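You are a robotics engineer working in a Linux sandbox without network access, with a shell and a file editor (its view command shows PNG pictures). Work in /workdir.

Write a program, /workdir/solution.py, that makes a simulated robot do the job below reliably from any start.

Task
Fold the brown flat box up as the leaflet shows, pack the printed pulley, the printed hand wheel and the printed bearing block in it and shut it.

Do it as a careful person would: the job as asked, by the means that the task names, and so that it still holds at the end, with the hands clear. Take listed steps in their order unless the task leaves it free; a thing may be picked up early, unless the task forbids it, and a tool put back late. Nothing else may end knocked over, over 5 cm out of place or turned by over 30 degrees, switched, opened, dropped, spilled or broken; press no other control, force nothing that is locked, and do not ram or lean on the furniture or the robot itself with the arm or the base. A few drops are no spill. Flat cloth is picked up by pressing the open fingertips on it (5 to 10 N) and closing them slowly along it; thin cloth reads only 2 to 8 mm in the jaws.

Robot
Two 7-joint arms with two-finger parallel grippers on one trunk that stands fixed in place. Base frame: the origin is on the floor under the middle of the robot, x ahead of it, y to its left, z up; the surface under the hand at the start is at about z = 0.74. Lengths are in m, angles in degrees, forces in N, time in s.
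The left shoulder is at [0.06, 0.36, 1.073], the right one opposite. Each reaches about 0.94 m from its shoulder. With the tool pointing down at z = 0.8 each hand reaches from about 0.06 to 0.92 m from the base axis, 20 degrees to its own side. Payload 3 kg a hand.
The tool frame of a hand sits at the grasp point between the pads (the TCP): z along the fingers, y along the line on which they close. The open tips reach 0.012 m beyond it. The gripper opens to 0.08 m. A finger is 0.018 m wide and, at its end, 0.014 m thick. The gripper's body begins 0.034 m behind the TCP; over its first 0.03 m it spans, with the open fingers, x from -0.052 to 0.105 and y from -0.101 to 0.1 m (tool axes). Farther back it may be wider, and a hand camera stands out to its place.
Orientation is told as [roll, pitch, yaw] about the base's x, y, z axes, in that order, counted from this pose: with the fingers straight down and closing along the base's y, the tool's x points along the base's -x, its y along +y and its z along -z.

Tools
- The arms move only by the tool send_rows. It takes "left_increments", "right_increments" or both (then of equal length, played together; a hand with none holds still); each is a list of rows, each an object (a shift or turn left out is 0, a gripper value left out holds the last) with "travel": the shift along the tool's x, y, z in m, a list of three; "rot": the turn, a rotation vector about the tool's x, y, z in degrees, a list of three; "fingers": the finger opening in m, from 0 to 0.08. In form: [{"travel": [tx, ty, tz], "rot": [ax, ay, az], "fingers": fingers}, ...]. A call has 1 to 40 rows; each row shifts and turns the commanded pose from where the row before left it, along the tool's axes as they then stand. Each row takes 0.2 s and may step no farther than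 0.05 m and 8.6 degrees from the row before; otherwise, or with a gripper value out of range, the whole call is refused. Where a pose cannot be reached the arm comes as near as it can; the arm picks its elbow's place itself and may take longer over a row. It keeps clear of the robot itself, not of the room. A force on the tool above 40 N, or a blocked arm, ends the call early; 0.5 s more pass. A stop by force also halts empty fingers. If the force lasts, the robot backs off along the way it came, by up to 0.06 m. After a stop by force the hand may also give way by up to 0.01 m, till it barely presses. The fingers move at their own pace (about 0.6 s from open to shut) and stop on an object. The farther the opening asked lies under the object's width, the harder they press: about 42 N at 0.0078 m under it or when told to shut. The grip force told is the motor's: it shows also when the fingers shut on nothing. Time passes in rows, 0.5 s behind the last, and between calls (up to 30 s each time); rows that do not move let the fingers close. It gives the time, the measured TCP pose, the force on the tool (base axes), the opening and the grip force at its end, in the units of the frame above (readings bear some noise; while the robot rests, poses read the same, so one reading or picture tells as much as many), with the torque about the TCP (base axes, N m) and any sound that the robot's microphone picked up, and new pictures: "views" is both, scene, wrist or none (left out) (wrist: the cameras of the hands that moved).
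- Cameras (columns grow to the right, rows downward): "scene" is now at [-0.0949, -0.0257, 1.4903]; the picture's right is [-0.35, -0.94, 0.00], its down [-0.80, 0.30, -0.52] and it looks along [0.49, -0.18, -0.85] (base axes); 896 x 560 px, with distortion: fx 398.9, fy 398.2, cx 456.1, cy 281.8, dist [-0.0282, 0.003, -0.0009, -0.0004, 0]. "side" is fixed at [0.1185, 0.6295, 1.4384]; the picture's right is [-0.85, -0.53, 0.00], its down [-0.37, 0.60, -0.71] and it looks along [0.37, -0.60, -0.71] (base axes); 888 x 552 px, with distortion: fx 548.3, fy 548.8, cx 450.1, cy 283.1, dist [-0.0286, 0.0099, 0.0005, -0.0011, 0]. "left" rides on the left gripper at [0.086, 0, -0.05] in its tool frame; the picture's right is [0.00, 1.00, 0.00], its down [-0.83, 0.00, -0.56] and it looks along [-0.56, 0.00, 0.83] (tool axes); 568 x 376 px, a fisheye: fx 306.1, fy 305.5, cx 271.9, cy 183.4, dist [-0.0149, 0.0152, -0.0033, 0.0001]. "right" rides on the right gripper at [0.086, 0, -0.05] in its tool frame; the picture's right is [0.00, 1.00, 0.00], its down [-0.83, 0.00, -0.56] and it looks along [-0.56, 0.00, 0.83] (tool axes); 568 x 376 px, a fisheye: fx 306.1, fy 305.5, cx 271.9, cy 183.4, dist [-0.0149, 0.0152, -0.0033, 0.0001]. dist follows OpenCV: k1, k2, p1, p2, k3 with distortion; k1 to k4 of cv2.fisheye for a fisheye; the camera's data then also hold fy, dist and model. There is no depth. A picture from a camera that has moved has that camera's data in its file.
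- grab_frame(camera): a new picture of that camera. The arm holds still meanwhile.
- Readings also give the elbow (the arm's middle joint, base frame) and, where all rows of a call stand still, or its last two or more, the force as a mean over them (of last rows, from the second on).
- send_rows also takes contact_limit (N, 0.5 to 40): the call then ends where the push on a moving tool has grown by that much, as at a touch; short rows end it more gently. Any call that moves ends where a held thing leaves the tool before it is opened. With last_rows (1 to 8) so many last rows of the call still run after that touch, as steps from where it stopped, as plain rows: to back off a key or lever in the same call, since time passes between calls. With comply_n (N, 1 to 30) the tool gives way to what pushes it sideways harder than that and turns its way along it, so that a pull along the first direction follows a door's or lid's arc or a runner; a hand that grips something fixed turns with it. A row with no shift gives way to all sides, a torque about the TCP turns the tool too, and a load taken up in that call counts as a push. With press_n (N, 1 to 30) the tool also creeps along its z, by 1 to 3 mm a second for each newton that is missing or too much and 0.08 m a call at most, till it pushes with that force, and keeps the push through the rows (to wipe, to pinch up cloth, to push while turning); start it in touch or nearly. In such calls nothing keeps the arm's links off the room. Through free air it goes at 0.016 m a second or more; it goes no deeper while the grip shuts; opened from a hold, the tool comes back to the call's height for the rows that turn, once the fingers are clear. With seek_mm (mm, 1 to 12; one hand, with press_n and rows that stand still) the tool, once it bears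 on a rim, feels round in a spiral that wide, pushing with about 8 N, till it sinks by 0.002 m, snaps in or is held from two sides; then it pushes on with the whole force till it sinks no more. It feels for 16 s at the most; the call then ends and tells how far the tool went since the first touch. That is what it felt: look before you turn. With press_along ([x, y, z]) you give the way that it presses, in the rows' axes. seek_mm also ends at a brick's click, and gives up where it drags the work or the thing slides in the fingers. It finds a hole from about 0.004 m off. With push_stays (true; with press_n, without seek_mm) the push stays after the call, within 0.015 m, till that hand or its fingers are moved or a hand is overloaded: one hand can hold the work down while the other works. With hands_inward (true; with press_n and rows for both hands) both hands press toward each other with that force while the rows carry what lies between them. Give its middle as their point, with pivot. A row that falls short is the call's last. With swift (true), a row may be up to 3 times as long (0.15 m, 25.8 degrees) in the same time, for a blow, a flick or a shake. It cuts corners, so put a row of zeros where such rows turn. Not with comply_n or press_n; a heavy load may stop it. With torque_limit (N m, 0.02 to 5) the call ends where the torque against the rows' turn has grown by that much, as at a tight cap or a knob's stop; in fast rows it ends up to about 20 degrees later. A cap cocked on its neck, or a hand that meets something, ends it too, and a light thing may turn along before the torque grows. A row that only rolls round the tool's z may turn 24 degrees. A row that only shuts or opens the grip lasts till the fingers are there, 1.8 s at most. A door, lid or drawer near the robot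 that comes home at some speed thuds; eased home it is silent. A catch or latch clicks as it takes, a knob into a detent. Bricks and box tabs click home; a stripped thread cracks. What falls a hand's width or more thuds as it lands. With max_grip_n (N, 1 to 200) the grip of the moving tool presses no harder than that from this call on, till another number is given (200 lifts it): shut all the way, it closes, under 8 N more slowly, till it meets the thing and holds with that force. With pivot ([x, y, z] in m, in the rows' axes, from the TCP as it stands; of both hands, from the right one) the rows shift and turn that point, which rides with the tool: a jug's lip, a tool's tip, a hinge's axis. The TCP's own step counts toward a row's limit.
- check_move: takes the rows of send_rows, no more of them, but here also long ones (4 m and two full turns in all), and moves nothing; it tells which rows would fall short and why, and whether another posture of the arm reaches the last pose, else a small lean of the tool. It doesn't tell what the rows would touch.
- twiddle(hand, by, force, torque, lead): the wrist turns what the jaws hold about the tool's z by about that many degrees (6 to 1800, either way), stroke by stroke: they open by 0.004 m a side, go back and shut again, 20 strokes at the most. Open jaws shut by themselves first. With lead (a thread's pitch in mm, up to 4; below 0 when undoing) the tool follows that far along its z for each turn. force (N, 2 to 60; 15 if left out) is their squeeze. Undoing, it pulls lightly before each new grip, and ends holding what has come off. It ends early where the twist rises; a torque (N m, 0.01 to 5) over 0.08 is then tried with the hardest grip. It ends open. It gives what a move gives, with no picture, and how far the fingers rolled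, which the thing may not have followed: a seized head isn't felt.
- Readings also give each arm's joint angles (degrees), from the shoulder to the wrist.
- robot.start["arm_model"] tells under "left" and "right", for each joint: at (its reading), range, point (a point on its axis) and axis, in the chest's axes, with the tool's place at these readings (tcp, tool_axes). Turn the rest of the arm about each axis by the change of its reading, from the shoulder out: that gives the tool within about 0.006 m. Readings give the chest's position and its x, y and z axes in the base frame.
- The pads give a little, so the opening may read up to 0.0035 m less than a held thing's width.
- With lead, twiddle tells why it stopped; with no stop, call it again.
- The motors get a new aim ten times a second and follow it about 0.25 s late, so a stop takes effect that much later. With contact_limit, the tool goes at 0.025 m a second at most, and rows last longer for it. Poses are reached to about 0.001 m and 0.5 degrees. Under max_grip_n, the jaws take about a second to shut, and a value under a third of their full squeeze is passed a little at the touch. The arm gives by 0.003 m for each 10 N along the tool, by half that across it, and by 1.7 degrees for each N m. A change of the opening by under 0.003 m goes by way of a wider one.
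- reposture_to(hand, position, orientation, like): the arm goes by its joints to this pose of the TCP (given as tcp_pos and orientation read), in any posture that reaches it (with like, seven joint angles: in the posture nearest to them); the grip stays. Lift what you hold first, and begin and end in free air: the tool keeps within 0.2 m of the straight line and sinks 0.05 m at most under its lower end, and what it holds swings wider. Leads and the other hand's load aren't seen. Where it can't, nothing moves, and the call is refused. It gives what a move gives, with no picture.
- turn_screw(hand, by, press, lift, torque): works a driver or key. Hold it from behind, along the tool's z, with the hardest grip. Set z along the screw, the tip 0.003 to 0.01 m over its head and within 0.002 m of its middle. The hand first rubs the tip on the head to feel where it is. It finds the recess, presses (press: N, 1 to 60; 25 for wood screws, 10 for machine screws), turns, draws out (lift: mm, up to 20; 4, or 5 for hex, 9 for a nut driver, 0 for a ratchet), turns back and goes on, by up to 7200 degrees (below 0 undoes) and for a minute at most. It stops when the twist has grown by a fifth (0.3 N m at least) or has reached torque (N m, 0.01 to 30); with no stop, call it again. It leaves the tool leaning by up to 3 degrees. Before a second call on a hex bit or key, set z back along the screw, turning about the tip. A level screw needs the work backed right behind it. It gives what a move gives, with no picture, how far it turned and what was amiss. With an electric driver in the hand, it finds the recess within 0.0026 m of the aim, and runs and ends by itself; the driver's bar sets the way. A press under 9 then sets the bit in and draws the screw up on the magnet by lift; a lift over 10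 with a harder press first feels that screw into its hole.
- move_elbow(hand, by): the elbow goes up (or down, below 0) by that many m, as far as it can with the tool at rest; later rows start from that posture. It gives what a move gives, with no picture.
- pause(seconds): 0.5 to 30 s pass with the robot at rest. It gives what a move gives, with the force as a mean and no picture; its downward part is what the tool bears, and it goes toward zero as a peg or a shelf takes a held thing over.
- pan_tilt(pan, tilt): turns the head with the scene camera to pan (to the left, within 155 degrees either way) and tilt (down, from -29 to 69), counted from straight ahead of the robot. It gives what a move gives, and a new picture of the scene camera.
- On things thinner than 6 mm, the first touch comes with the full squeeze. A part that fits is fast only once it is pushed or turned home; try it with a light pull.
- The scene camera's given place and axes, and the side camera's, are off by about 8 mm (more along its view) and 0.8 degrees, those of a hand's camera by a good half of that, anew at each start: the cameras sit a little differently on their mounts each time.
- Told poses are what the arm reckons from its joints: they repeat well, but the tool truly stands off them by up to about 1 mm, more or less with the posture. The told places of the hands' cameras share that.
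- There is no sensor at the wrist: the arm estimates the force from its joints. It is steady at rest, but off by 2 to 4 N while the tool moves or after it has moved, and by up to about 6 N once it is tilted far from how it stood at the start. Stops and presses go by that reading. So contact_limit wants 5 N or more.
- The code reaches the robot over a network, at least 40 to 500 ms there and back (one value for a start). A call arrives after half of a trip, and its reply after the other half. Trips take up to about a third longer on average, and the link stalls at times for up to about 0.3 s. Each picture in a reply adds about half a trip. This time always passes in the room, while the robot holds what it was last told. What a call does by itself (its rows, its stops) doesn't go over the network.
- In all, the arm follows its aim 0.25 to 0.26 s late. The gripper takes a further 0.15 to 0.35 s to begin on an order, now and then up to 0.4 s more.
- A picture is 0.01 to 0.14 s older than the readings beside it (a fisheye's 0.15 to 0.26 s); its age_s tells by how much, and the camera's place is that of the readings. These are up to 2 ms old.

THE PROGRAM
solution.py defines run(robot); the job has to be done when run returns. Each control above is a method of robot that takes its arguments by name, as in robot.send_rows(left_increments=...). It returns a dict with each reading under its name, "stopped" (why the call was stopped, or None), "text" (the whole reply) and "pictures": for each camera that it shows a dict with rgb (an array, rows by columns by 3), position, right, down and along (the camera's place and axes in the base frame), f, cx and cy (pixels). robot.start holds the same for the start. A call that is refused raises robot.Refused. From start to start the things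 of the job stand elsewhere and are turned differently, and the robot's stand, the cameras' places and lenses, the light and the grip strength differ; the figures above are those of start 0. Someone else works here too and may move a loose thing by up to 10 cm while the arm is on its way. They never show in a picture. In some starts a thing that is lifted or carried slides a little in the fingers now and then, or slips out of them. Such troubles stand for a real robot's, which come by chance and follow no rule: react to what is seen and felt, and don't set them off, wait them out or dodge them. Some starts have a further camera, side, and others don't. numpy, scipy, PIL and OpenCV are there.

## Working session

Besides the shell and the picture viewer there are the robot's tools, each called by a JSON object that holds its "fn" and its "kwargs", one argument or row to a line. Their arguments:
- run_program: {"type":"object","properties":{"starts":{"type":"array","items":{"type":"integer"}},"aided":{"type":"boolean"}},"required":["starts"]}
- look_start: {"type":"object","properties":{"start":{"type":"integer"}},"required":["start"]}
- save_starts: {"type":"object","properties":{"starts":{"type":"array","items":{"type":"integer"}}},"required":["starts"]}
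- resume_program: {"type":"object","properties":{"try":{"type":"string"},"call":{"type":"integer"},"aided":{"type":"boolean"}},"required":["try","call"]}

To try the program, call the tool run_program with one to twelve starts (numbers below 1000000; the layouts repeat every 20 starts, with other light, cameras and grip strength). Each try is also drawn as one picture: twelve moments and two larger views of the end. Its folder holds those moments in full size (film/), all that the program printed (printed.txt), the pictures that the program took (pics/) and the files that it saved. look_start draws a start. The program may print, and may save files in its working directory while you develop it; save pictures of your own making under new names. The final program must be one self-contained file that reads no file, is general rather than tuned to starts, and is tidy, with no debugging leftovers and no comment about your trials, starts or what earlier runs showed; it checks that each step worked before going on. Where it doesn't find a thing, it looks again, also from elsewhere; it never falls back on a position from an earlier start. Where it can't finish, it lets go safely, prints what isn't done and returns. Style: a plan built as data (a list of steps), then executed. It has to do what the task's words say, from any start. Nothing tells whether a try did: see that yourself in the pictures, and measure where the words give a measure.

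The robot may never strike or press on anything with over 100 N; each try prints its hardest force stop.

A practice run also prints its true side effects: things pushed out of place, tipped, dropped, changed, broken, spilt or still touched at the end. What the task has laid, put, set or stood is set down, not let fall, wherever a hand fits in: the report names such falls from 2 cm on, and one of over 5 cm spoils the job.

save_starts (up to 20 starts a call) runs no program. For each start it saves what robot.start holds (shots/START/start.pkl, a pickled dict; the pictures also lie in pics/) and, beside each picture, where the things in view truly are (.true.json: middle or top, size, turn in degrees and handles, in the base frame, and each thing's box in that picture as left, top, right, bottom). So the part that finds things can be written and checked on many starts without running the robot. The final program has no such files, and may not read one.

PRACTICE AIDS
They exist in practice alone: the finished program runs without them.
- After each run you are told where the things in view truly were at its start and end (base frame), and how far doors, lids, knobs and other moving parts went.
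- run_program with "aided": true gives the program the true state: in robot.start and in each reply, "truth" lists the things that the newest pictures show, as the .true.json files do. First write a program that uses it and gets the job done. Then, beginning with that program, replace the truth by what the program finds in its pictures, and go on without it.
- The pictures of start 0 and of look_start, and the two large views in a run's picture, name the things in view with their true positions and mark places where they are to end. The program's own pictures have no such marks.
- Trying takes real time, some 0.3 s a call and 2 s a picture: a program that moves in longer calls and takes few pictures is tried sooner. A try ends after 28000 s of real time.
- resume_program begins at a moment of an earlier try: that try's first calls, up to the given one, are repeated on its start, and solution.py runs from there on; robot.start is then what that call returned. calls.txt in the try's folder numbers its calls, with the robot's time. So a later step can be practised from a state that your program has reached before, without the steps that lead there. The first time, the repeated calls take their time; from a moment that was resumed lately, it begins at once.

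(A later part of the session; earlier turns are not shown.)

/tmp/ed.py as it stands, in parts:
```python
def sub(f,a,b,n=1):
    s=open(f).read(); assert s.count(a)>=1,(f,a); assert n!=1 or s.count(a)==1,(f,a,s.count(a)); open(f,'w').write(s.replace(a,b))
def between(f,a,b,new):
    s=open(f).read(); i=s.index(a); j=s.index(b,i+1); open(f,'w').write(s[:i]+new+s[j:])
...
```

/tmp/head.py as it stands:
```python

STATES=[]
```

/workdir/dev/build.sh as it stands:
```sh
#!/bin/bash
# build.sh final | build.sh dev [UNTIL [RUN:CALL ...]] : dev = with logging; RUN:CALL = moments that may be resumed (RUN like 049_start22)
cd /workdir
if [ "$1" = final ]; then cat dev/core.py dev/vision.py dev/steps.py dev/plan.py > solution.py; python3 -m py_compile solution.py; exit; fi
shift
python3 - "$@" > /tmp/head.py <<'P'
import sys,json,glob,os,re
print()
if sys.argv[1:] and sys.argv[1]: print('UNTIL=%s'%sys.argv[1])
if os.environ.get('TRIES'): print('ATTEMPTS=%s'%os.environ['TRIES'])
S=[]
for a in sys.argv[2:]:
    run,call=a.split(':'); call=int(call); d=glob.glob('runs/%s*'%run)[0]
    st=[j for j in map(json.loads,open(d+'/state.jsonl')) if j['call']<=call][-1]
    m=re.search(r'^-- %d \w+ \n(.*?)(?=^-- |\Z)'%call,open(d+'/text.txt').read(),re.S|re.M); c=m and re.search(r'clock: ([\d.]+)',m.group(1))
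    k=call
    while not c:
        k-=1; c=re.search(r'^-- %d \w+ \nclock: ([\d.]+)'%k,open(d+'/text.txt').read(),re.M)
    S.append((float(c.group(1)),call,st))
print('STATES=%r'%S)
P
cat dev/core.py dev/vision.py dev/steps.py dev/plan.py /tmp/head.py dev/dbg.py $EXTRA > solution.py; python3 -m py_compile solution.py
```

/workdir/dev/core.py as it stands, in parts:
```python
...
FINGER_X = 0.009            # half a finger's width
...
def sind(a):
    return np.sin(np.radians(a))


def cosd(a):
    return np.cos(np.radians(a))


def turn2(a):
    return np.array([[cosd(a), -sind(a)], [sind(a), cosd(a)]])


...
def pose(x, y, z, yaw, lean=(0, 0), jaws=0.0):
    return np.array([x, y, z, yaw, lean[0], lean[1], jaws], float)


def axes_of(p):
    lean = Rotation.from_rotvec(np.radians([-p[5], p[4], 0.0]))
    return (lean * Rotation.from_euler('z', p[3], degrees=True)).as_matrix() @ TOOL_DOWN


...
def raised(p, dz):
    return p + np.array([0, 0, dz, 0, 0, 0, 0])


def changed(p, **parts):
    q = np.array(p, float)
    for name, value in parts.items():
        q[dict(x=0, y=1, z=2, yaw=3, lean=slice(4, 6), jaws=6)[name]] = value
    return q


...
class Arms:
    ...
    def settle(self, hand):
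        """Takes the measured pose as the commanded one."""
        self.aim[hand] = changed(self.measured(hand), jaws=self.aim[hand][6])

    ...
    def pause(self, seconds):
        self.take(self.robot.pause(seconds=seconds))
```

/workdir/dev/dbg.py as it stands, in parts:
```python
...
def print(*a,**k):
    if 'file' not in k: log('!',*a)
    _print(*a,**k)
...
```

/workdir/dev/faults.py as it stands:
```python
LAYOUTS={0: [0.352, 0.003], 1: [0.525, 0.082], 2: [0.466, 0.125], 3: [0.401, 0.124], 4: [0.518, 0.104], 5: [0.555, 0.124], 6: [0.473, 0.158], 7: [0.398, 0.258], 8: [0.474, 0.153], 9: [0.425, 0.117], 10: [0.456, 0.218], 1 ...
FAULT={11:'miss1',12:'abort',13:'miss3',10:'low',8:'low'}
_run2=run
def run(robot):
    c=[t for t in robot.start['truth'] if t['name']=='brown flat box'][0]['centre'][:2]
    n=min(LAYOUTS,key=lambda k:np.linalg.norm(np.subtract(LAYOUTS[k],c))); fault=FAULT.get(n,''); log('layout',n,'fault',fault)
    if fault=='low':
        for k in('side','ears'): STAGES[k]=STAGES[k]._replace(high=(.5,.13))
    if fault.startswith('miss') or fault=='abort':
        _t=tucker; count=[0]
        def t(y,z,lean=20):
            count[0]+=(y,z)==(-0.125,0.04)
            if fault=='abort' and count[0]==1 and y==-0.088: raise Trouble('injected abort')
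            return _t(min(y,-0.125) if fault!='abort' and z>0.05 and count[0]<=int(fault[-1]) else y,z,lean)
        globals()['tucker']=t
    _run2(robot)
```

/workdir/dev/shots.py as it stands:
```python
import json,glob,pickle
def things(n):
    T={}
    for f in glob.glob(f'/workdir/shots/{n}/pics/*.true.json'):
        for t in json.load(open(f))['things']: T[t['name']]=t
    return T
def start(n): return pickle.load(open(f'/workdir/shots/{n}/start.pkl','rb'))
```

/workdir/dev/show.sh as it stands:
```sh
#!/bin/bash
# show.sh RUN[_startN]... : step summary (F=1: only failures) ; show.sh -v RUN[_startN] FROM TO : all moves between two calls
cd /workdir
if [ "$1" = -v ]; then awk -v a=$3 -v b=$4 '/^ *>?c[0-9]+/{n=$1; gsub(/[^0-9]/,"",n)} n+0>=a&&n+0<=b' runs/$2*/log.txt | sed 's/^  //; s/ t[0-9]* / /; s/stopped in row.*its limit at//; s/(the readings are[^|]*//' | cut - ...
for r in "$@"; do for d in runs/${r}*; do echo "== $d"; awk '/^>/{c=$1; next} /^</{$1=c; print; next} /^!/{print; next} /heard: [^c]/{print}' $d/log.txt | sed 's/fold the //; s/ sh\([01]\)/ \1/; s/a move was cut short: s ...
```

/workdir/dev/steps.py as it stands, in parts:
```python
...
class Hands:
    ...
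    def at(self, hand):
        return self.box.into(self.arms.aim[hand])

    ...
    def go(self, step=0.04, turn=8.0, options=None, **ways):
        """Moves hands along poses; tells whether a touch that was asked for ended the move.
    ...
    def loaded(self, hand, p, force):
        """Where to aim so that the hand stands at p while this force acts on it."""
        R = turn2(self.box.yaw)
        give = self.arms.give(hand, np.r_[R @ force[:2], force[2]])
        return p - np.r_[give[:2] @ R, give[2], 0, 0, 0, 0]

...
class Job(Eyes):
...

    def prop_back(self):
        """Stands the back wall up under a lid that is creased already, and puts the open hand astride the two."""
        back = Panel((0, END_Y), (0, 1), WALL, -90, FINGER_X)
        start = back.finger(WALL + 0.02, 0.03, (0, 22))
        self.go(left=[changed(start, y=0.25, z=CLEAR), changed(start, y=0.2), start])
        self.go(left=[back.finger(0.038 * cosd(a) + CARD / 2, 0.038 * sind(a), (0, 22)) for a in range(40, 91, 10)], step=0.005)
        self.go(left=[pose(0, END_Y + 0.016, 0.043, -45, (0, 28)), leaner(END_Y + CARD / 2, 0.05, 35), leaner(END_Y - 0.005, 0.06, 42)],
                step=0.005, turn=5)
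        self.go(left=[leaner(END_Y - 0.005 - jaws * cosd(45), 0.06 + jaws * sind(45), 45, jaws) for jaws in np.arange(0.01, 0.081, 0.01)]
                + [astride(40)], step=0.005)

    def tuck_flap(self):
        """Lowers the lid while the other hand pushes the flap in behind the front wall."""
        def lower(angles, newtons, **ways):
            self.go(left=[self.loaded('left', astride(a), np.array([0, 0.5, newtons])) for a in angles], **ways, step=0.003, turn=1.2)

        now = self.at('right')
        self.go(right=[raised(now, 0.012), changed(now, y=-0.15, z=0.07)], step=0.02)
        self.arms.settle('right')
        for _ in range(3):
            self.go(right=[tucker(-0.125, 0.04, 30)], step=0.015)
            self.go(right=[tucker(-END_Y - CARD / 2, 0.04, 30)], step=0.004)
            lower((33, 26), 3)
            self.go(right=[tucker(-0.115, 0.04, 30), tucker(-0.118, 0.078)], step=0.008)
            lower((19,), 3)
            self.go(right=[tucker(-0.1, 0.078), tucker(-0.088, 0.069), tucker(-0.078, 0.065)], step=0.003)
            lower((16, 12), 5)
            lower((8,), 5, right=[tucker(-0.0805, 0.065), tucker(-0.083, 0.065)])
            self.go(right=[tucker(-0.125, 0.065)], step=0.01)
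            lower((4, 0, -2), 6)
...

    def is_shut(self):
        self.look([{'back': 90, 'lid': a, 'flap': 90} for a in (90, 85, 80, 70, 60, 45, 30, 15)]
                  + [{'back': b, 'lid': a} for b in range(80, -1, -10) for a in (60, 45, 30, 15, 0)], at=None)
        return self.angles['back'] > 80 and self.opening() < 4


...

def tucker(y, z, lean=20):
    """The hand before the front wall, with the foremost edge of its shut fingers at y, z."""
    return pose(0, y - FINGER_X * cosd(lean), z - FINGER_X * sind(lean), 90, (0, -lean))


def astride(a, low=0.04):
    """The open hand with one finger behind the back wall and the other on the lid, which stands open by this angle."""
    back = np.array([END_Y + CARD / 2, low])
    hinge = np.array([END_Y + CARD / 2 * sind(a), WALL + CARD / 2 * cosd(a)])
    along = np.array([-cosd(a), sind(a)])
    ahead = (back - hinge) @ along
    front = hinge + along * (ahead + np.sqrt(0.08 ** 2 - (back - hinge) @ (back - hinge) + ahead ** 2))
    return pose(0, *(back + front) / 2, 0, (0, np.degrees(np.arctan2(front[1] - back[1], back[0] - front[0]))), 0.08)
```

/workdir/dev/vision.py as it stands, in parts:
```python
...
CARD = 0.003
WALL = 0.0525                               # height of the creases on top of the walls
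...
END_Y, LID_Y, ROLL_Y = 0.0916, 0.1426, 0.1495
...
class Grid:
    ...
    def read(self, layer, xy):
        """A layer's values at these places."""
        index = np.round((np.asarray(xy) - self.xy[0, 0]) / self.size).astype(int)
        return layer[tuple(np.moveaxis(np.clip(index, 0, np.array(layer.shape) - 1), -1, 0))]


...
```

```bash
cd /workdir; W=170 dev/show.sh -v 055_start43 521 560 | grep -v " rest " | sed 's/[LR]be=[0-9]* //g'; echo; W=170 dev/show.sh -v 055_start78 515 550 | grep -v " rest " | sed 's/[LR]be=[0-9]* //g'; cat /tmp/ed.py; cat dev/t_all.py
```

```text
c521 tuck_flap R[-0.4 -128.0 62.9] e[-0.4 0.6 0.7] F[-1 1 0]  | flap=94 lid=76
c522 tuck_flap L[5.5 51.9 60.8] e[0.0 0.0 0.0] F[-2 -1 -1] w79.6 STOP  43 N | box=[0 -12 0] y-1 t0 flap=67 lid=76
c523 tuck_flap R[-0.3 -126.9 62.6] e[-0.3 1.7 0.4] F[-2 -0 2]  | box=[1 -12 0] y-1 t0 flap=66
c524 tuck_flap L[2.8 54.4 49.9] e[3.6 0.5 6.6] F[3 -1 12] w80.0  | box=[-1 -12 0] y-1 t0 bw=90 flap=31 lid=87
c525 pause  | flap=25
c526 tuck_flap L[-0.7 55.9 55.9] e[0.1 2.0 0.6] F[-1 0 0] w79.6  | box=[-3 -11 0] y-0 t0 bw=89 flap=45 lid=84
c527 tuck_flap L[-0.7 55.1 135.9] e[0.0 1.1 0.6] F[0 -0 -1] w79.6  | bw=87 flap=53 lid=80
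< FAIL raise the back wall and shut the lid sh0.82 (0.469 -0.021 -0) err[-1 0] 0.2 Lfe=83/90 Rfe=83/90 Lbe=82/89 top=83/91 flap=64/53 bw=54/87 lid=53/80
>c530 raise the back wall and shut the lid J1 [-28 -1]
c531 shut R[-0.2 -79.5 78.3] e[-0.2 1.5 0.2] F[-2 1 1] L[-0.8 338.5 122.3] e[-0.8 1.3 -0.6] F[-1 -1 -1]  | box=[-1 0 0] y0 t0 lid=54
c533 shut R[-0.4 -81.0 59.3] e[1.6 1.2 6.7] F[-1 2 16]  | box=[-1 0 1] y0 t0
c534 lean_lid L[-1.1 338.6 53.1] e[-1.1 1.5 0.3] F[-2 1 -1]  | 
c535 lean_lid L[-0.9 215.9 173.0] e[-0.9 1.4 0.3] F[-0 0 -3]  | 
c536 lean_lid L[-1.0 132.4 158.1] e[-1.0 1.0 -0.2] F[-1 1 -0] w80.0  | 
c537 lean_lid L[2.4 86.3 118.2] e[0.0 0.0 0.0] F[1 1 1] w80.0 STOP  48 N | box=[0 -3 0] y0 t0 bw=59 lid=62
c538 lean_lid R[0.3 -81.5 59.0] e[2.3 0.8 6.4] F[-2 1 19]  | 
c539 lean_lid L[1.9 83.4 113.0] e[0.0 0.0 0.0] F[-1 0 -1] w80.0 STOP  46 N | Rw=92 box=[0 -8 0] y0 t0 bw=60
! raise the back wall and shut the lid: a move was cut short:  46 N 
c540 let_go L[2.0 83.3 199.3] e[0.1 -0.1 -0.7] F[-2 -1 -1] w80.0 R[1.0 -82.1 188.2] e[0.4 0.6 0.5] F[-3 1 0]  | bw=53 lid=55
< FAIL raise the back wall and shut the lid sh0.82 (0.469 -0.029 -0) err[-0 0] 0.2 Lfe=83/90 Rfe=84/90 Lbe=82/89 top=82/91 flap=64/53
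>c543 raise the back wall and shut the lid J1 [-27 -5]
c544 shut R[0.4 -80.3 78.8] e[0.4 0.7 0.7] F[-3 -0 1] L[-0.6 336.8 122.5] e[-0.6 -0.4 -0.3] F[-1 -1 -0]  | box=[-0 0 0] y0 t0
c546 shut R[-0.5 -80.7 59.1] e[1.5 1.6 6.5] F[-1 4 19]  | box=[-0 0 1] y0 t0
c547 lean_lid L[-1.3 337.4 52.3] e[-1.3 0.2 -0.5] F[-1 1 1]  | 
c548 lean_lid L[-1.9 214.2 171.7] e[-1.9 -0.4 -1.0] F[-0 -0 0]  | 
c549 lean_lid L[-1.3 131.5 157.0] e[-1.3 0.1 -1.3] F[-1 0 -1] w79.6  | 
c550 lean_lid L[1.2 85.8 118.5] e[0.0 0.0 0.0] F[0 1 3] w79.8 STOP  49 N | Lw=92 box=[1 -2 0] y0 t0 bw=59 lid=62
c551 lean_lid R[0.8 -81.4 58.7] e[2.9 0.8 6.1] F[2 3 19]  | box=[1 -3 0] y0 t0
c552 lean_lid L[2.7 81.9 114.4] e[0.0 0.0 0.0] F[0 1 2] w79.6 STOP  53 N | Rw=91 box=[1 -7 0] y0 t0 bw=60 in=88 top=92
! raise the back wall and shut the lid: a move was cut short:  53 N 
c553 let_go L[1.5 81.8 198.1] e[-1.2 -0.0 -1.9] F[-1 1 0] w79.6 R[1.4 -81.9 188.6] e[0.1 0.7 1.3] F[-3 0 1]  | bw=53 lid=55
< FAIL raise the back wall and shut the lid sh0.82 (0.470 -0.037 -0) err[-0 1] 0.1 Lfe=83/90 Rfe=83/90 Lbe=82/90 top=82/92 flap=64/53
>c556 raise the back wall and shut the lid J1 [-25 -8]
c557 shut R[0.1 -80.7 79.1] e[0.1 0.3 1.0] F[-2 0 1] L[0.1 337.1 123.5] e[0.1 -0.0 0.7] F[-1 -0 0]  | box=[-0 1 0] y0 t0
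c559 shut R[0.5 -81.3 59.0] e[2.5 0.9 6.4] F[-2 3 19]  | box=[-0 1 1] y0 t0
c560 lean_lid L[-0.0 336.6 52.9] e[-0.0 -0.6 0.1] F[-1 1 -1]  | 

c515 tuck_flap L[-0.4 53.5 54.4] e[0.4 -0.4 -0.9] F[-2 -2 2] w79.9  | 
c516 tuck_flap L[-0.9 52.7 135.0] e[-0.1 -1.2 -0.3] F[-1 -2 0] w79.9  | 
< FAIL raise the back wall and shut the lid sh0.98 (0.472 -0.006 1) err[-2 -2] -0.8 Lfe=84/90 Lbe=80/87 top=80/88
>c520 raise the back wall and shut the lid J1 [-41 3]
c521 shut R[0.9 -80.5 78.2] e[0.9 0.5 0.1] F[-1 -1 -0] L[-0.3 342.8 61.2] e[-0.3 0.1 0.5] F[-1 -2 2] w35.9  | box=[-2 -2 0] y-1 t0
c523 shut R[-0.4 -81.0 57.6] e[1.6 1.3 5.0] F[1 1 14]  | box=[-2 -2 2] y-1 t1 lid=-1
c524 raise_lid L[0.8 325.9 20.8] e[0.8 1.1 -0.8] F[-1 -4 1] w35.9  | box=[-2 -4 3] y-1 t2
c525 grip_card L[0.3 323.2 22.0] e[0.3 -1.6 0.5] F[-2 -8 5] w2.7/22  | 
c526 raise_lid L[0.4 151.7 234.1] e[0.4 0.9 -0.1] F[-0 3 1] w2.7/22  | box=[5 -90 32] y0 t20 bw=12 flap=74 lid=12
c527 pause  | box=[5 -91 32] y0 t20
c528 raise_lid L[-0.1 295.8 121.0] e[-0.1 0.5 -0.7] F[-1 -2 1] w2.7/22  | box=[2 -12 16] y0 t10 flap=66 lid=4
c529 raise_lid L[0.0 295.7 121.2] e[0.0 0.4 -0.5] F[-1 -1 2] w35.6  | box=[2 -10 1] y0 t0 flap=65 lid=0
c530 raise_lid L[0.7 299.9 163.4] e[0.7 0.3 -1.1] F[-2 -2 0] w35.6  | 
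c531 lean_lid L[0.3 338.7 52.0] e[0.3 1.5 -0.8] F[-1 -2 3]  | 
c532 lean_lid L[0.8 215.2 172.5] e[0.8 0.6 -0.2] F[-2 -1 1]  | 
c533 lean_lid L[1.0 132.2 157.9] e[1.0 0.8 -0.4] F[-1 -2 2] w79.9  | bw=-0
c534 lean_lid L[1.3 71.3 76.0] e[1.3 0.2 -0.5] F[-2 -2 3] w79.9  | 
c535 lean_lid L[0.8 66.6 69.5] e[0.8 0.6 0.1] F[-1 -2 2] w79.9  | 
c536 tuck_flap R[1.0 -144.1 37.4] e[1.0 -0.6 0.2] F[-0 -1 1]  | 
c537 tuck_flap L[1.0 57.8 57.3] e[1.4 -0.2 -0.5] F[-2 -3 1] w79.9  | 
c538 tuck_flap R[-0.5 -100.8 37.3] e[-0.5 0.9 0.1] F[-0 -2 2]  | box=[2 2 0] y0 t0
c539 tuck_flap R[-0.8 -85.1 62.4] e[-0.8 1.5 0.2] F[-0 -2 1]  | 
c540 tuck_flap L[1.1 56.5 52.4] e[1.7 0.2 -0.5] F[-2 -3 2] w79.9  | 
c541 tuck_flap R[-1.3 -127.2 62.6] e[-1.3 1.4 0.4] F[0 -0 -0]  | 
c542 tuck_flap L[0.7 54.1 42.2] e[1.5 0.1 -1.1] F[-1 -2 1] w79.9  | 
c543 pause  | 
c544 tuck_flap L[0.7 54.3 54.6] e[1.5 0.3 -0.7] F[-2 -2 1] w79.9  | 
c545 tuck_flap L[0.2 54.4 134.0] e[1.0 0.4 -1.3] F[-2 -3 0] w79.9  | 
< FAIL raise the back wall and shut the lid sh0.99 (0.476 -0.003 1) err[-2 -1] -0.0 Lfe=84/90 Lbe=80/87 top=79/88
>c549 raise the back wall and shut the lid J1 [-41 12]
c550 shut R[-0.8 -80.6 78.1] e[-0.8 0.4 -0.0] F[-0 -1 0] L[-0.8 342.0 61.2] e[-0.8 -0.8 0.6] F[-2 -2 3] w35.9  | box=[-2 -1 0] y-0 t0
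def sub(f,a,b,n=1):
    s=open(f).read(); assert s.count(a)>=1,(f,a); assert n!=1 or s.count(a)==1,(f,a,s.count(a)); open(f,'w').write(s.replace(a,b))
def between(f,a,b,new):
    s=open(f).read(); i=s.index(a); j=s.index(b,i+1); open(f,'w').write(s[:i]+new+s[j:])
V='dev/vision.py'; S='dev/steps.py'; PL='dev/plan.py'; C='dev/core.py'
exec(open('/workdir/dev/dry.py').read())
from shots import *
if len(sys.argv)>2:
    from fake import nominal,ARM
    for h,sw in zip(HANDS,eval(sys.argv[2])):
        if isinstance(sw,tuple): k=POSTURE[h][0]+POSTURE[h][2]; POSTURE[h][0]=sw[0]; POSTURE[h][2]=k-sw[0]
        else:
            q=np.array(POSTURE[h],float)
            if sw: q[0]-=AWAY[h]*80*np.sign(sw); q[2]+=AWAY[h]*80*np.sign(sw); q[1]=abs(sw)
            R=axes_of(REST[h]); POSTURE[h]=ARM[h].ik(q,REST[h][:3]-.012*R[:,2],R,200)[0].round().tolist()
        print(h,POSTURE[h],ARM[h].fk(POSTURE[h])[2][3].round(3))
def short(f):
    o=''
    if f.minc[0]<.012: o+=' c%.0f'%(f.minc[0]*1000)
    if f.minf<.02: o+=' f%.0f'%(f.minf*1000)
    if f.short>.0015: o+=' s%.0f'%(f.short*1000)
    if f.lim<3: o+=' j%.0f'%f.lim
    if f.leaf<.015: o+=' L%.0f'%(f.leaf*1000)
    f.reset(); return o
if os.environ.get('HIGH'):
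    for k in('side','ears'): STAGES[k]=STAGES[k]._replace(high=(.5,float(os.environ['HIGH'])))
for n in eval(sys.argv[1]):
    T=things(n); s=start(n); b=T['brown flat box']; f=Fake(n); j=DryJob(f); M={'scene':np.zeros(6)}
    p=Picture('scene',s['pictures']['scene'],M,(.5,.1))
    bx=fit_box([p],search_box(p,Frame(.55,.1,0),.5,180,{},[{}])[0],{}, {},True,(.03,.02,.012,.006,.003))[0]
    j.table=Table(p,bx,{}); j.box=Frame(*b['centre'][:2],b['yaw']); out=[]
    if 'box leaflet' not in T: pass
    def do(name,fn,at=None):
        for h in HANDS: j.arms.reposture(h,REST[h],POSTURE[h]); j.arms.aim[h]=REST[h].copy()
        fn(); j.rest(*HANDS); o=short(f)
        if at is not None: j.view(j.box.point((0,at))); j.rest('right'); v=short(f); o+=(' view:'+v if v else '')
        if o: out.append(name+':'+o)
    for h in HANDS: j.arms.reposture(h,REST[h],POSTURE[h]); j.arms.aim[h]=REST[h].copy()
    f.reset()
    def survey():
        j.rest(*HANDS); [j.view(j.box.point((0,.04)),y) for y in (180,90,0)]
    do('survey',survey); do('near',lambda:j.fold_side('near'),0); j.angles['near side']=81
    do('slide',lambda:j.slide('side'),0); P=[j.box.xy.round(2)]
    do('far',lambda:j.fold_side('far')); j.angles['far side']=81
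    j.box=Frame(*(j.box.xy-(.01,0)),5); do('slideE',lambda:j.slide('ears'),0); P.append(j.box.xy.round(2))
    for e in ALONG:
        for w in ACROSS: do(w+e,lambda:j.fold_ear(w,e),.12*ALONG[e])
    W=j.arms.width; j.arms.width=lambda h:.009
    do('raise',j.raise_front,-.12); j.angles.update(front=42,top=0); do('roll',j.roll_front); j.angles['near side']=89
    for k,part in PARTS.items():
        do(k,lambda:j.pack(k))
    j.arms.width=W
    do('slide2',lambda:j.slide('wings')); P.append(j.box.xy.round(2)); j.table.parts={}
    do('fwing',j.fold_far_wing,.22); do('nwing',j.fold_near_wing,.22)
    do('slide3',lambda:j.slide('lid')); P.append(j.box.xy.round(2))
    do('flap',j.fold_flap,.34); j.angles['flap']=64; do('shut',j.shut); j.angles.update(back=53,lid=55); do('reshut',j.shut)
    print(n,*P,' | '.join(out),*getattr(j,'notes',[]),flush=True)
```

```bash
cd /workdir; for f in core vision steps plan; do cp dev/$f.py dev/${f}_v6.py; done
cat > /tmp/e.py <<'E'
exec(open('/tmp/ed.py').read())
between(S,'    def prop_back(self):','    def is_shut(self):','''    def prop_back(self):
        """Stands the back wall up under a lid that is creased already, and swings the other finger over the lid."""
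        self.go(left=[propper(0.28, 0.07, -70), propper(0.22, 0.026, -70)])
        arc = [(END_Y + CARD / 2 + 0.038 * cosd(a), 0.038 * sind(a)) for a in (40, 55, 70, 86)]
        self.go(left=[propper(*spot, -70) for spot in arc], step=0.006)
        self.go(left=[propper(*arc[-1], turn) for turn in range(-60, 1, 10)] + [astride(40)], step=0.005, turn=4)

    def tuck_flap(self):
        """Lowers the lid while the other hand pushes the flap in behind the front wall."""
        def lower(angles, newtons, **ways):
            self.go(left=[self.loaded('left', astride(a), np.array([0, 0.5, newtons])) for a in angles], **ways, step=0.003, turn=1.2)

        clear = changed(self.at('right'), z=0.061)
        self.go(right=[clear], step=0.004)
        self.go(right=[changed(clear, y=clear[1] - 0.015, z=0.068), changed(clear, y=-0.16, z=0.075), tucker(-0.15, 0.095)], step=0.015)
        self.arms.settle('right')
        lower((33, 26, 19), 3)
        self.go(right=[tucker(-0.118, 0.099)], step=0.01)
        self.go(right=[tucker(*spot) for spot in ((-0.112, 0.095), (-0.108, 0.086), (-0.104, 0.078), (-0.097, 0.071), (-0.088, 0.067), (-0.078, 0.065))],
                step=0.003)
        lower((16, 12), 5)
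        lower((8,), 5, right=[tucker(-0.0805, 0.065), tucker(-0.083, 0.065)])
        self.go(right=[tucker(-0.135, 0.065)], step=0.01)
        lower((4, 0, -2), 6)
        self.arms.pause(6)
        self.go(left=[raised(self.at('left'), 0.012)], step=0.002)
        self.go(left=[raised(self.at('left'), 0.08)], step=0.015)

''')
s=open(S).read(); i=s.index('def tucker(')
open(S,'w').write(s[:i]+'''def tucker(y, z, lean=20):
    """The hand before the front wall, with the foremost edge of its shut fingers at y, z."""
    return pose(0, y - FINGER_X * cosd(lean), z - FINGER_X * sind(lean), 90, (0, -lean))


def propper(y, z, turn):
    """The open hand behind the back wall, turned aside about its lower finger, whose foremost corner is at y, z."""
    p = pose(FINGER_X, y, z, turn, turn2(turn) @ (0, 44) - (0, 16 * sind(turn)), 0.08)
    return p - np.r_[axes_of(p) @ (-FINGER_X, 0.04, 0), 0, 0, 0, 0]


def astride(a):
    """The open hand with one finger behind the back wall and the other on the lid, which stands open by this angle.

    That finger slides back on the lid at first, so that the box does not creep forward."""
    r = np.interp(a, [-2, 8, 19, 40], [0.077, 0.067, 0.065, 0.072])
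    y, z = END_Y - r * cosd(a) + CARD / 2 * sind(a), WALL + r * sind(a) + CARD / 2 * cosd(a)
    lean = np.degrees(np.arccos((END_Y + CARD / 2 - y) / 0.08))
    return pose(0, y + 0.04 * cosd(lean), z - 0.04 * sind(lean), 0, (0, lean), 0.08)
''')
E
python3 /tmp/e.py; cat dev/dry.py | head -60; OMP_NUM_THREADS=1 python3 dev/t_all.py "[0,3,7,11,14,16]"
python3 - <<'E'
exec(open('/workdir/dev/core.py').read()+open('/workdir/dev/vision.py').read()+open('/workdir/dev/steps.py').read())
np.set_printoptions(precision=4,suppress=True)
for a in (40,33,26,19,12,8,4,0,-2):
    p=astride(a); print(a,p, 'low',p[2]-.04*sind(p[5]))
for t in (-70,-40,0):
    p=propper(.096,.038,t); R=axes_of(p); print(t,p)
    for nm,c in dict(front=(-.009,-.0535,0),rear_out=(.009,.0535,0),body_top=(-.032,-.1,-.046),body_mid=(-.052,0,-.06),body_low=(.032,.1,-.046),cam=(.105,.03,-.046)).items(): print('   ',nm,p[:3]+R@c)
p=propper(.22,.026,-70); R=axes_of(p); print([ (p[:3]+R@c)[2] for c in ((.009,.0535,0),(.032,.1,-.046),(.105,.03,-.046),(.105,.1,-.046))])
E
```

```text
"""dry-run helpers: exec this file. job(x,y,yaw,start) -> (fake, job) with touch and vision stubbed"""
import sys,os; sys.path.insert(0,'/workdir/dev'); os.chdir('/tmp')
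from fake import Fake
exec(''.join(open('/workdir/dev/'+f).read() for f in('core.py','vision.py','steps.py','plan.py')))
class DryJob(Job):
    def pin(s,hand,spot,drag=(0,0),newtons=26,level=CARD,hover=0): s.go(**{hand:[changed(spot,z=level+.5*corner_drop(spot))]})
    def feel_floor(s,hand,panel): s.go(**{hand:[panel.finger(panel.length-.012,.003)]}); return .0005
    def feel_rim(s,hand,panel,floor): s.go(**{hand:[panel.finger(panel.length+.005,.01),panel.finger(panel.length,floor)]}); return panel.length
    def bears(s,*a): return True
    def picture(s,camera): return None
    def expect_unmoved(s): pass
    def repack(s): pass
    def look(s,*a,**k): s.rest(*HANDS)
    def felt(s,h): return np.array([0,0,20.])
    def carry(s,name,spot,level):
        global find_part
        W,F=s.arms.width,find_part; pl=s.table.parts[name]; s.arms.width=lambda h:PARTS[name].width; find_part=lambda *a:pl
        Job.carry(s,name,spot,level); s.arms.width=W; find_part=F; s.table.parts[name]=Frame(*s.box.point(spot),s.box.yaw)
        if not level: s.notes=getattr(s,'notes',[])+['%s %s>%s'%(name[:6],pl.xy.round(2),s.box.point(spot).round(2))]
    def grip_card(s,hand,grip,t=0): s.go(**{hand:[grip]})
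    def go(s,step=.04,turn=8.,options=None,**w):
        r=Job.go(s,max(step,.015),max(turn,5),options,**w)
        if TRACE: f=s.robot; mc=f.minc; print('%-16s'%(sys._getframe(1).f_code.co_name+':%d'%sys._getframe(1).f_lineno),f.summary(),mc[1:3],*[h[0]+str(s.arms.joints(h).round().astype(int)) for h in w])
        return r
TRACE=False
def job(x,y,yaw=0,n=2,leaflet=False):
    f=Fake(n)
    if not leaflet: f.things.pop('box leaflet',None)
    j=DryJob(f); j.box=Frame(x,y,yaw); j.angles={'flap':64,'top':0}
    for h in HANDS: j.arms.reposture(h,REST[h],POSTURE[h]); j.arms.aim[h]=REST[h].copy(); f.f[h]=0
    f.reset(); return f,j
def test(x,y,cmds,yaw=0,n=2,leaflet=False):
    o=[]
    for c in cmds:
        f,j=job(x,y,yaw,n,leaflet); j.angles={'near side':81,'far side':81}
        if 'shut' in c: j.angles['flap']=64
        if 'side' in c: j.angles={}
        if 'front()' in c: w=j.arms.width; j.arms.width=lambda h:.009 if abs(j.at(h)[2]-.012)<1e-4 else w(h)
        exec(c,globals(),{'j':j}); j.rest(*HANDS); o.append(f.summary())
    return '|'.join(o)
0 [0.39 0.13] [0.46 0.12] [ 0.42 -0.06] [ 0.46 -0.07] nwing: f13
3 [0.41 0.2 ] [0.45 0.14] [ 0.42 -0.06] [ 0.43 -0.  ] near: f17 | hand wheel: j2 | nwing: f13 | flap: f19
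7 [0.37 0.2 ] [0.43 0.2 ] [ 0.39 -0.07] [ 0.47 -0.03] near: f18 | nwing: f13
11 [0.46 0.12] [0.45 0.12] [ 0.47 -0.07] [ 0.47 -0.07] nwing: f14
14 [0.47 0.12] [0.46 0.12] [ 0.47 -0.07] [ 0.47 -0.07] nwing: f14
16 [0.46 0.12] [0.45 0.12] [ 0.47 -0.07] [ 0.47 -0.07] near: f19 | nwing: f14
40 [ 0.      0.0653  0.0712  0.      0.     45.8821  0.08  ] low 0.042497114345622686
33 [ 0.      0.0635  0.0647  0.      0.     42.3639  0.08  ] low 0.03779425610145626
26 [ 0.      0.0624  0.0577  0.      0.     39.9134  0.08  ] low 0.03203489882836251
19 [ 0.      0.0619  0.0501  0.      0.     38.6588  0.08  ] low 0.025105667150836633
12 [ 0.      0.0601  0.0452  0.      0.     34.3955  0.08  ] low 0.02255393819393782
8 [ 0.      0.0593  0.042   0.      0.     32.2755  0.08  ] low 0.020590701017019677
4 [ 0.      0.057   0.0417  0.      0.     25.4741  0.08  ] low 0.024540872367823676
0 [ 0.      0.0549  0.0423  0.      0.     17.0107  0.08  ] low 0.030595940523063074
-2 [ 0.      0.0538  0.0436  0.      0.     11.0924  0.08  ] low 0.035920417291848444
-70 [ -0.0208   0.0987   0.066  -70.      41.3465  30.084    0.08  ]
    front [-0.0518  0.0837  0.108 ]
    rear_out [0.0101 0.1136 0.024 ]
    body_top [-0.0433  0.0785  0.1766]
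    body_mid [0.0391 0.0804 0.1148]
    body_low [0.0595 0.161  0.0131]
    cam [-0.017   0.216   0.0498]
-40 [ -0.0155   0.0837   0.0685 -40.      28.2827  43.9906   0.08  ]
    front [-0.0316  0.0547  0.1114]
    rear_out [0.0006 0.1128 0.0256]
    body_top [-0.0139  0.0509  0.1783]
    body_mid [0.0514 0.0924 0.1104]
    body_low [0.0223 0.1778 0.0149]
    cam [-0.066   0.1908  0.0626]
0 [ 0.      0.0672  0.0658  0.      0.     44.      0.08  ]
    front [0.009  0.0287 0.103 ]
    rear_out [-0.009   0.1057  0.0286]
    body_top [0.032  0.0272 0.1683]
    body_mid [0.052  0.1089 0.1089]
    body_low [-0.032   0.1711  0.0294]
    cam [-0.105   0.1208  0.078 ]
[np.float64(0.012025652354632745), np.float64(0.0011477079922289635), np.float64(0.037823457779710634), np.float64(-0.01455701926328807)]
```

```bash
cd /workdir; cat > /tmp/e.py <<'E'
exec(open('/tmp/ed.py').read())
sub(S,"turn2(turn) @ (0, 44) - (0, 16 * sind(turn)), 0.08)","turn2(turn) @ (0, 44 + turn / 4) - (0, turn / 4.5), 0.08)")
sub(S,"[propper(0.28, 0.07, -70), propper(0.22, 0.026, -70)]","[propper(0.28, 0.07, -90), propper(0.22, 0.026, -90)]")
sub(S,"propper(*spot, -70) for spot in arc","propper(*spot, -90) for spot in arc")
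sub(S,"range(-60, 1, 10)] + [astride(40)]","range(-80, 1, 10)] + [astride(40)]")
E
python3 /tmp/e.py;  OMP_NUM_THREADS=1 python3 dev/t_all.py "[0,3,7,11]"
python3 - <<'E'
exec(open('/workdir/dev/core.py').read()+open('/workdir/dev/vision.py').read()+open('/workdir/dev/steps.py').read())
np.set_printoptions(precision=3,suppress=True)
for t in (-90,-70,-50,-30,-10,0):
    p=propper(.096,.038,t); R=axes_of(p); print(t,p)
    print('   ',*['%s %s'%(nm,(p[:3]+R@c)[1:]) for nm,c in dict(front=(-.009,-.0535,0),front_in=(-.009,-.04,0),rear_out=(.009,.0535,0),top=(-.032,-.1,-.046),mid=(-.052,0,-.06),low=(.032,.1,-.046),cam=(.105,.03,-.046)).items()])
E
```

```text
0 [0.39 0.13] [0.46 0.12] [ 0.42 -0.06] [ 0.46 -0.07] nwing: f13
3 [0.41 0.2 ] [0.45 0.14] [ 0.42 -0.06] [ 0.43 -0.  ] near: f17 | hand wheel: j2 | nwing: f13 | flap: f19
7 [0.37 0.2 ] [0.43 0.2 ] [ 0.39 -0.07] [ 0.47 -0.03] near: f18 | nwing: f13
11 [0.46 0.12] [0.45 0.12] [ 0.47 -0.07] [ 0.47 -0.07] nwing: f14
-90 [ -0.029   0.107   0.049 -90.     21.5    20.      0.08 ]
    front [0.102 0.072] front_in [0.101 0.067] rear_out [0.112 0.027] top [0.099 0.136] mid [0.078 0.119] low [0.146 0.043] cam [0.219 0.044]
-70 [ -0.027   0.095   0.057 -70.     24.902  24.619   0.08 ]
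    front [0.075 0.087] front_in [0.078 0.08 ] rear_out [0.115 0.027] top [0.062 0.154] mid [0.073 0.118] low [0.164 0.035] cam [0.213 0.054]
-50 [ -0.022   0.084   0.062 -50.     24.13   31.359   0.08 ]
    front [0.052 0.096] front_in [0.059 0.088] rear_out [0.115 0.027] top [0.037 0.164] mid [0.076 0.115] low [0.177 0.031] cam [0.197 0.064]
-30 [ -0.014   0.075   0.064 -30.     18.25   38.277   0.08 ]
    front [0.037 0.101] front_in [0.046 0.092] rear_out [0.113 0.028] top [0.025 0.167] mid [0.087 0.111] low [0.182 0.029] cam [0.173 0.073]
-10 [ -0.005   0.069   0.066 -10.      7.206  43.092   0.08 ]
    front [0.029 0.103] front_in [0.039 0.093] rear_out [0.109 0.029] top [0.024 0.168] mid [0.101 0.109] low [0.177 0.03 ] cam [0.14  0.077]
0 [ 0.     0.067  0.066  0.     0.    44.     0.08 ]
    front [0.029 0.103] front_in [0.038 0.094] rear_out [0.106 0.029] top [0.027 0.168] mid [0.109 0.109] low [0.171 0.029] cam [0.121 0.078]
```

```bash
cd /workdir; python3 - <<'E'
s=open('dev/faults.py').read()
s=s.replace("FAULT={11:'miss1',12:'abort',13:'miss3',10:'low',8:'low'}","FAULT={11:'miss1',12:'abort',13:'miss2'}").replace("(y,z)==(-0.125,0.04)","(y,z)==(-0.15,0.095)").replace("min(y,-0.125)","min(y,-0.14)")
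open('dev/faults.py','w').write(s)
E
EXTRA=dev/faults.py dev/build.sh dev; tail -14 solution.py
```

```text
_run2=run
def run(robot):
    c=[t for t in robot.start['truth'] if t['name']=='brown flat box'][0]['centre'][:2]
    n=min(LAYOUTS,key=lambda k:np.linalg.norm(np.subtract(LAYOUTS[k],c))); fault=FAULT.get(n,''); log('layout',n,'fault',fault)
    if fault=='low':
        for k in('side','ears'): STAGES[k]=STAGES[k]._replace(high=(.5,.13))
    if fault.startswith('miss') or fault=='abort':
        _t=tucker; count=[0]
        def t(y,z,lean=20):
            count[0]+=(y,z)==(-0.15,0.095)
            if fault=='abort' and count[0]==1 and y==-0.088: raise Trouble('injected abort')
            return _t(min(y,-0.14) if fault!='abort' and z>0.05 and count[0]<=int(fault[-1]) else y,z,lean)
        globals()['tucker']=t
    _run2(robot)
```

{"fn": "run_program", "kwargs": {
  "starts": [111,112,113,116,100,101,102,104,105,106,109,117],
  "aided": true
}}

```text
start 111: the program ran to its end; ended at 1011 s after 553 calls; force stops 0; side effects: none; picture: runs/057_start111/film.png
truly, at the start (base frame, m): brown flat box middle [0.504, 0.071, 0.741], turned 24.0 degrees; printed pulley middle [0.504, -0.215, 0.75], turned 12.0 degrees; brown flat box inside top [0.504, 0.073, 0.743], turned 24.0 degrees; printed hand wheel middle [0.642, -0.23, 0.75], turned -98.0 degrees; printed bearing block middle [0.632, -0.155, 0.75], turned 180.0 degrees; brown flat box right side middle [0.607, 0.116, 0.741], turned to -0.0 degrees (shut 90.0, open 0.0); brown flat box left front ear middle [0.449, -0.081, 0.741], turned to -0.0 degrees (shut 90.0, open 0.0); brown flat box right front ear middle [0.654, 0.008, 0.741], turned to -0.0 degrees (shut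 90.0, open 0.0); box leaflet middle [0.893, 0.012, 0.873], turned -81.0 degrees; brown flat box right back ear middle [0.561, 0.223, 0.741], turned to 0.0 degrees (shut 90.0, open 0.0); brown flat box inner wall middle [0.574, -0.089, 0.741], turned to 0.0 degrees (shut 90.0, open 0.0); cloth tray middle [0.6, -0.46, 0.76], turned -90.0 degrees; brown flat box wall top middle [0.563, -0.063, 0.741], turned to -0.0 degrees (shut 90.0, open 0.0); brown flat box front wall middle [0.551, -0.036, 0.741], turned to -0.0 degrees (shut 90.0, open 0.0); brown flat box back wall middle [0.458, 0.179, 0.741], turned to -0.0 degrees (shut 90.0, open 0.0); brown flat box right lid wing middle [0.505, 0.325, 0.741], turned to 0.0 degrees (shut 90.0, open 0.0)
truly, at the end (base frame, m): brown flat box middle [0.47, -0.085, 0.741], turned -1.0 degrees; printed pulley middle [0.43, -0.058, 0.753], turned 8.0 degrees; brown flat box inside top [0.47, -0.083, 0.743], turned -1.0 degrees; printed hand wheel middle [0.511, -0.058, 0.753], turned -148.0 degrees; printed bearing block middle [0.468, -0.117, 0.753], turned 178.0 degrees; brown flat box wall top middle [0.468, -0.173, 0.793], turned to 88.2 degrees (shut 90.0, open 0.0); brown flat box right front ear middle [0.525, -0.174, 0.767], turned to 89.6 degrees (shut 90.0, open 0.0); brown flat box front wall middle [0.468, -0.176, 0.767], turned to 89.4 degrees (shut 90.0, open 0.0); brown flat box inner wall middle [0.468, -0.169, 0.768], turned to 91.0 degrees (shut 90.0, open 0.0); brown flat box lid flap middle [0.468, -0.165, 0.765], turned to 85.3 degrees (shut 90.0, open 0.0); brown flat box left front ear middle [0.41, -0.172, 0.767], turned to 89.6 degrees (shut 90.0, open 0.0); cloth tray middle [0.6, -0.46, 0.76],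 turned -90.0 degrees; brown flat box right side middle [0.557, -0.087, 0.767], turned to 89.6 degrees (shut 90.0, open 0.0); brown flat box right lid wing middle [0.552, -0.082, 0.769], turned to 91.6 degrees (shut 90.0, open 0.0); brown flat box lid middle [0.47, -0.078, 0.789], turned to 94.5 degrees (shut 90.0, open 0.0); brown flat box left lid wing middle [0.389, -0.078, 0.769], turned to 91.0 degrees (shut 90.0, open 0.0)
truly, parts that move: brown flat box right side turns from 90 (shut) to 0 (open) degrees: -0 at the start, -0 to 138.8 on the way, 89.6 at the end; brown flat box left front ear turns from 90 (shut) to 0 (open) degrees: -0 at the start, -10.9 to 151.5 on the way, 89.6 at the end; brown flat box right front ear turns from 90 (shut) to 0 (open) degrees: -0 at the start, -8.8 to 151.5 on the way, 89.6 at the end; brown flat box right back ear turns from 90 (shut) to 0 (open) degrees: 0 at the start, -8.7 to 150.9 on the way, 89.6 at the end; brown flat box inner wall turns from 90 (shut) to 0 (open) degrees: 0 at the start, -0.8 to 109.5 on the way, 91 at the end; brown flat box wall top turns from 90 (shut) to 0 (open) degrees: -0 at the start, -1.2 to 98.3 on the way, 88.2 at the end; brown flat box front wall turns from 90 (shut) to 0 (open) degrees: -0 at the start, -0.1 to 90.5 on the way, 89.4 at the end; brown flat box back wall turns from 90 (shut) to 0 (open) degrees: -0 at the start, -0.8 to 90.5 on the way, 87.7 at the end
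The box is folded, packed and shut.

start 112: the program ran to its end; ended at 974 s after 539 calls; force stops 0; side effects: none; picture: runs/057_start112/film.png
truly, at the start (base frame, m): brown flat box middle [0.413, 0.177, 0.741], turned 12.0 degrees; printed pulley middle [0.363, -0.192, 0.75], turned -153.0 degrees; brown flat box inside top [0.413, 0.178, 0.743], turned 12.0 degrees; printed hand wheel middle [0.459, -0.192, 0.75], turned -171.0 degrees; printed bearing block middle [0.547, -0.089, 0.75], turned -57.0 degrees; brown flat box right side middle [0.523, 0.199, 0.741], turned to 0.0 degrees (shut 90.0, open 0.0); brown flat box right front ear middle [0.547, 0.084, 0.741], turned to -0.0 degrees (shut 90.0, open 0.0); brown flat box right back ear middle [0.499, 0.314, 0.741], turned to 0.0 degrees (shut 90.0, open 0.0); brown flat box front wall middle [0.437, 0.062, 0.741], turned to -0.0 degrees (shut 90.0, open 0.0); brown flat box back wall middle [0.389, 0.291, 0.741], turned to -0.0 degrees (shut 90.0, open 0.0); brown flat box wall top middle [0.443, 0.033, 0.741], turned to -0.0 degrees (shut 90.0, open 0.0); box leaflet middle [0.805, 0.195, 0.873], turned -82.0 degrees; brown flat box inner wall middle [0.448, 0.006, 0.741], turned to 0.0 degrees (shut 90.0, open 0.0); cloth tray middle [0.55, -0.41, 0.76], turned -90.0 degrees; brown flat box left side middle [0.303, 0.154, 0.741], turned to -0.0 degrees (shut 90.0, open 0.0); brown flat box right lid wing middle [0.466, 0.425, 0.741], turned to 0.0 degrees (shut 90.0, open 0.0)
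truly, at the end (base frame, m): brown flat box middle [0.47, -0.104, 0.741], turned 0.0 degrees; printed pulley middle [0.427, -0.078, 0.753], turned -159.0 degrees; brown flat box inside top [0.47, -0.102, 0.743], turned 0.0 degrees; printed hand wheel middle [0.508, -0.076, 0.753], turned 123.0 degrees; printed bearing block middle [0.469, -0.134, 0.753], turned 180.0 degrees; brown flat box wall top middle [0.47, -0.193, 0.793], turned to 89.5 degrees (shut 90.0, open 0.0); brown flat box right front ear middle [0.528, -0.192, 0.767], turned to 89.6 degrees (shut 90.0, open 0.0); brown flat box front wall middle [0.47, -0.196, 0.767], turned to 89.4 degrees (shut 90.0, open 0.0); brown flat box inner wall middle [0.47, -0.189, 0.767], turned to 89.7 degrees (shut 90.0, open 0.0); brown flat box lid flap middle [0.47, -0.184, 0.767], turned to 86.3 degrees (shut 90.0, open 0.0); cloth tray middle [0.55, -0.41, 0.76], turned -90.0 degrees; brown flat box left front ear middle [0.413, -0.193, 0.767], turned to 89.6 degrees (shut 90.0, open 0.0); brown flat box lid middle [0.47, -0.097, 0.79], turned to 93.5 degrees (shut 90.0, open 0.0); brown flat box right side middle [0.556, -0.104, 0.767], turned to 89.5 degrees (shut 90.0, open 0.0); brown flat box right lid wing middle [0.551, -0.1, 0.77], turned to 93.3 degrees (shut 90.0, open 0.0); brown flat box left lid wing middle [0.389, -0.1, 0.77], turned to 93.8 degrees (shut 90.0, open 0.0)
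truly, parts that move: brown flat box right side turns from 90 (shut) to 0 (open) degrees: 0 at the start, 0 to 140.9 on the way, 89.5 at the end; brown flat box right front ear turns from 90 (shut) to 0 (open) degrees: -0 at the start, -13 to 149.8 on the way, 89.6 at the end; brown flat box right back ear turns from 90 (shut) to 0 (open) degrees: 0 at the start, -13 to 151.6 on the way, 89.9 at the end; brown flat box front wall turns from 90 (shut) to 0 (open) degrees: -0 at the start, -0.7 to 90.9 on the way, 89.4 at the end; brown flat box back wall turns from 90 (shut) to 0 (open) degrees: -0 at the start, -0.8 to 90.5 on the way, 87.9 at the end; brown flat box wall top turns from 90 (shut) to 0 (open) degrees: -0 at the start, -1.1 to 98.3 on the way, 89.5 at the end; brown flat box inner wall turns from 90 (shut) to 0 (open) degrees: 0 at the start, -0.8 to 108 on the way, 89.7 at the end; brown flat box left side turns from 90 (shut) to 0 (open) degrees: -0 at the start, -0 to 141.8 on the way, 89.2 at the end
raise the back wall and shut the lid: injected abort
The box is folded, packed and shut.

start 113: the program ran to its end; ended at 1201 s after 582 calls; force stops 0; side effects: none; picture: runs/057_start113/film.png
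truly, at the start (base frame, m): brown flat box middle [0.581, 0.018, 0.741], turned -14.0 degrees; printed pulley middle [0.43, -0.225, 0.75], turned -163.0 degrees; brown flat box inside top [0.581, 0.02, 0.743], turned -14.0 degrees; printed hand wheel middle [0.535, -0.248, 0.75], turned 37.0 degrees; printed bearing block middle [0.728, -0.228, 0.75], turned 48.0 degrees; brown flat box back wall middle [0.609, 0.132, 0.741], turned to -0.0 degrees (shut 90.0, open 0.0); brown flat box right back ear middle [0.718, 0.105, 0.741], turned to 0.0 degrees (shut 90.0, open 0.0); box leaflet middle [0.877, 0.109, 0.873], turned -92.0 degrees; brown flat box right side middle [0.69, -0.009, 0.741], turned to 0.0 degrees (shut 90.0, open 0.0); brown flat box lid middle [0.636, 0.241, 0.741], turned to 0.0 degrees (shut 90.0, open 0.0); brown flat box right lid wing middle [0.736, 0.22, 0.741], turned to 0.0 degrees (shut 90.0, open 0.0); brown flat box left back ear middle [0.5, 0.159, 0.741], turned to 0.0 degrees (shut 90.0, open 0.0); brown flat box inner wall middle [0.539, -0.151, 0.741], turned to 0.0 degrees (shut 90.0, open 0.0); brown flat box left side middle [0.472, 0.045, 0.741], turned to 0.0 degrees (shut 90.0, open 0.0); brown flat box left lid wing middle [0.538, 0.269, 0.741], turned to 0.0 degrees (shut 90.0, open 0.0); brown flat box wall top middle [0.546, -0.123, 0.741], turned to -0.0 degrees (shut 90.0, open 0.0)
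truly, at the end (base frame, m): brown flat box middle [0.472, -0.107, 0.741], turned -2.0 degrees; printed pulley middle [0.43, -0.08, 0.753], turned -170.0 degrees; brown flat box inside top [0.472, -0.106, 0.743], turned -2.0 degrees; printed hand wheel middle [0.51, -0.083, 0.753], turned 25.0 degrees; printed bearing block middle [0.47, -0.141, 0.753], turned -2.0 degrees; brown flat box wall top middle [0.469, -0.196, 0.793], turned to 87.5 degrees (shut 90.0, open 0.0); brown flat box right front ear middle [0.527, -0.197, 0.767], turned to 89.6 degrees (shut 90.0, open 0.0); brown flat box front wall middle [0.469, -0.199, 0.767], turned to 89.4 degrees (shut 90.0, open 0.0); brown flat box inner wall middle [0.469, -0.192, 0.768], turned to 91.7 degrees (shut 90.0, open 0.0); brown flat box lid flap middle [0.469, -0.187, 0.765], turned to 85.2 degrees (shut 90.0, open 0.0); brown flat box left front ear middle [0.412, -0.194, 0.767], turned to 89.6 degrees (shut 90.0, open 0.0); brown flat box right side middle [0.558, -0.11, 0.767], turned to 89.6 degrees (shut 90.0, open 0.0); brown flat box right lid wing middle [0.553, -0.105, 0.769], turned to 91.8 degrees (shut 90.0, open 0.0); brown flat box lid middle [0.472, -0.1, 0.789], turned to 94.5 degrees (shut 90.0, open 0.0); cloth tray middle [0.65, -0.46, 0.76], turned -90.0 degrees; brown flat box left lid wing middle [0.39, -0.101, 0.769], turned to 90.6 degrees (shut 90.0, open 0.0)
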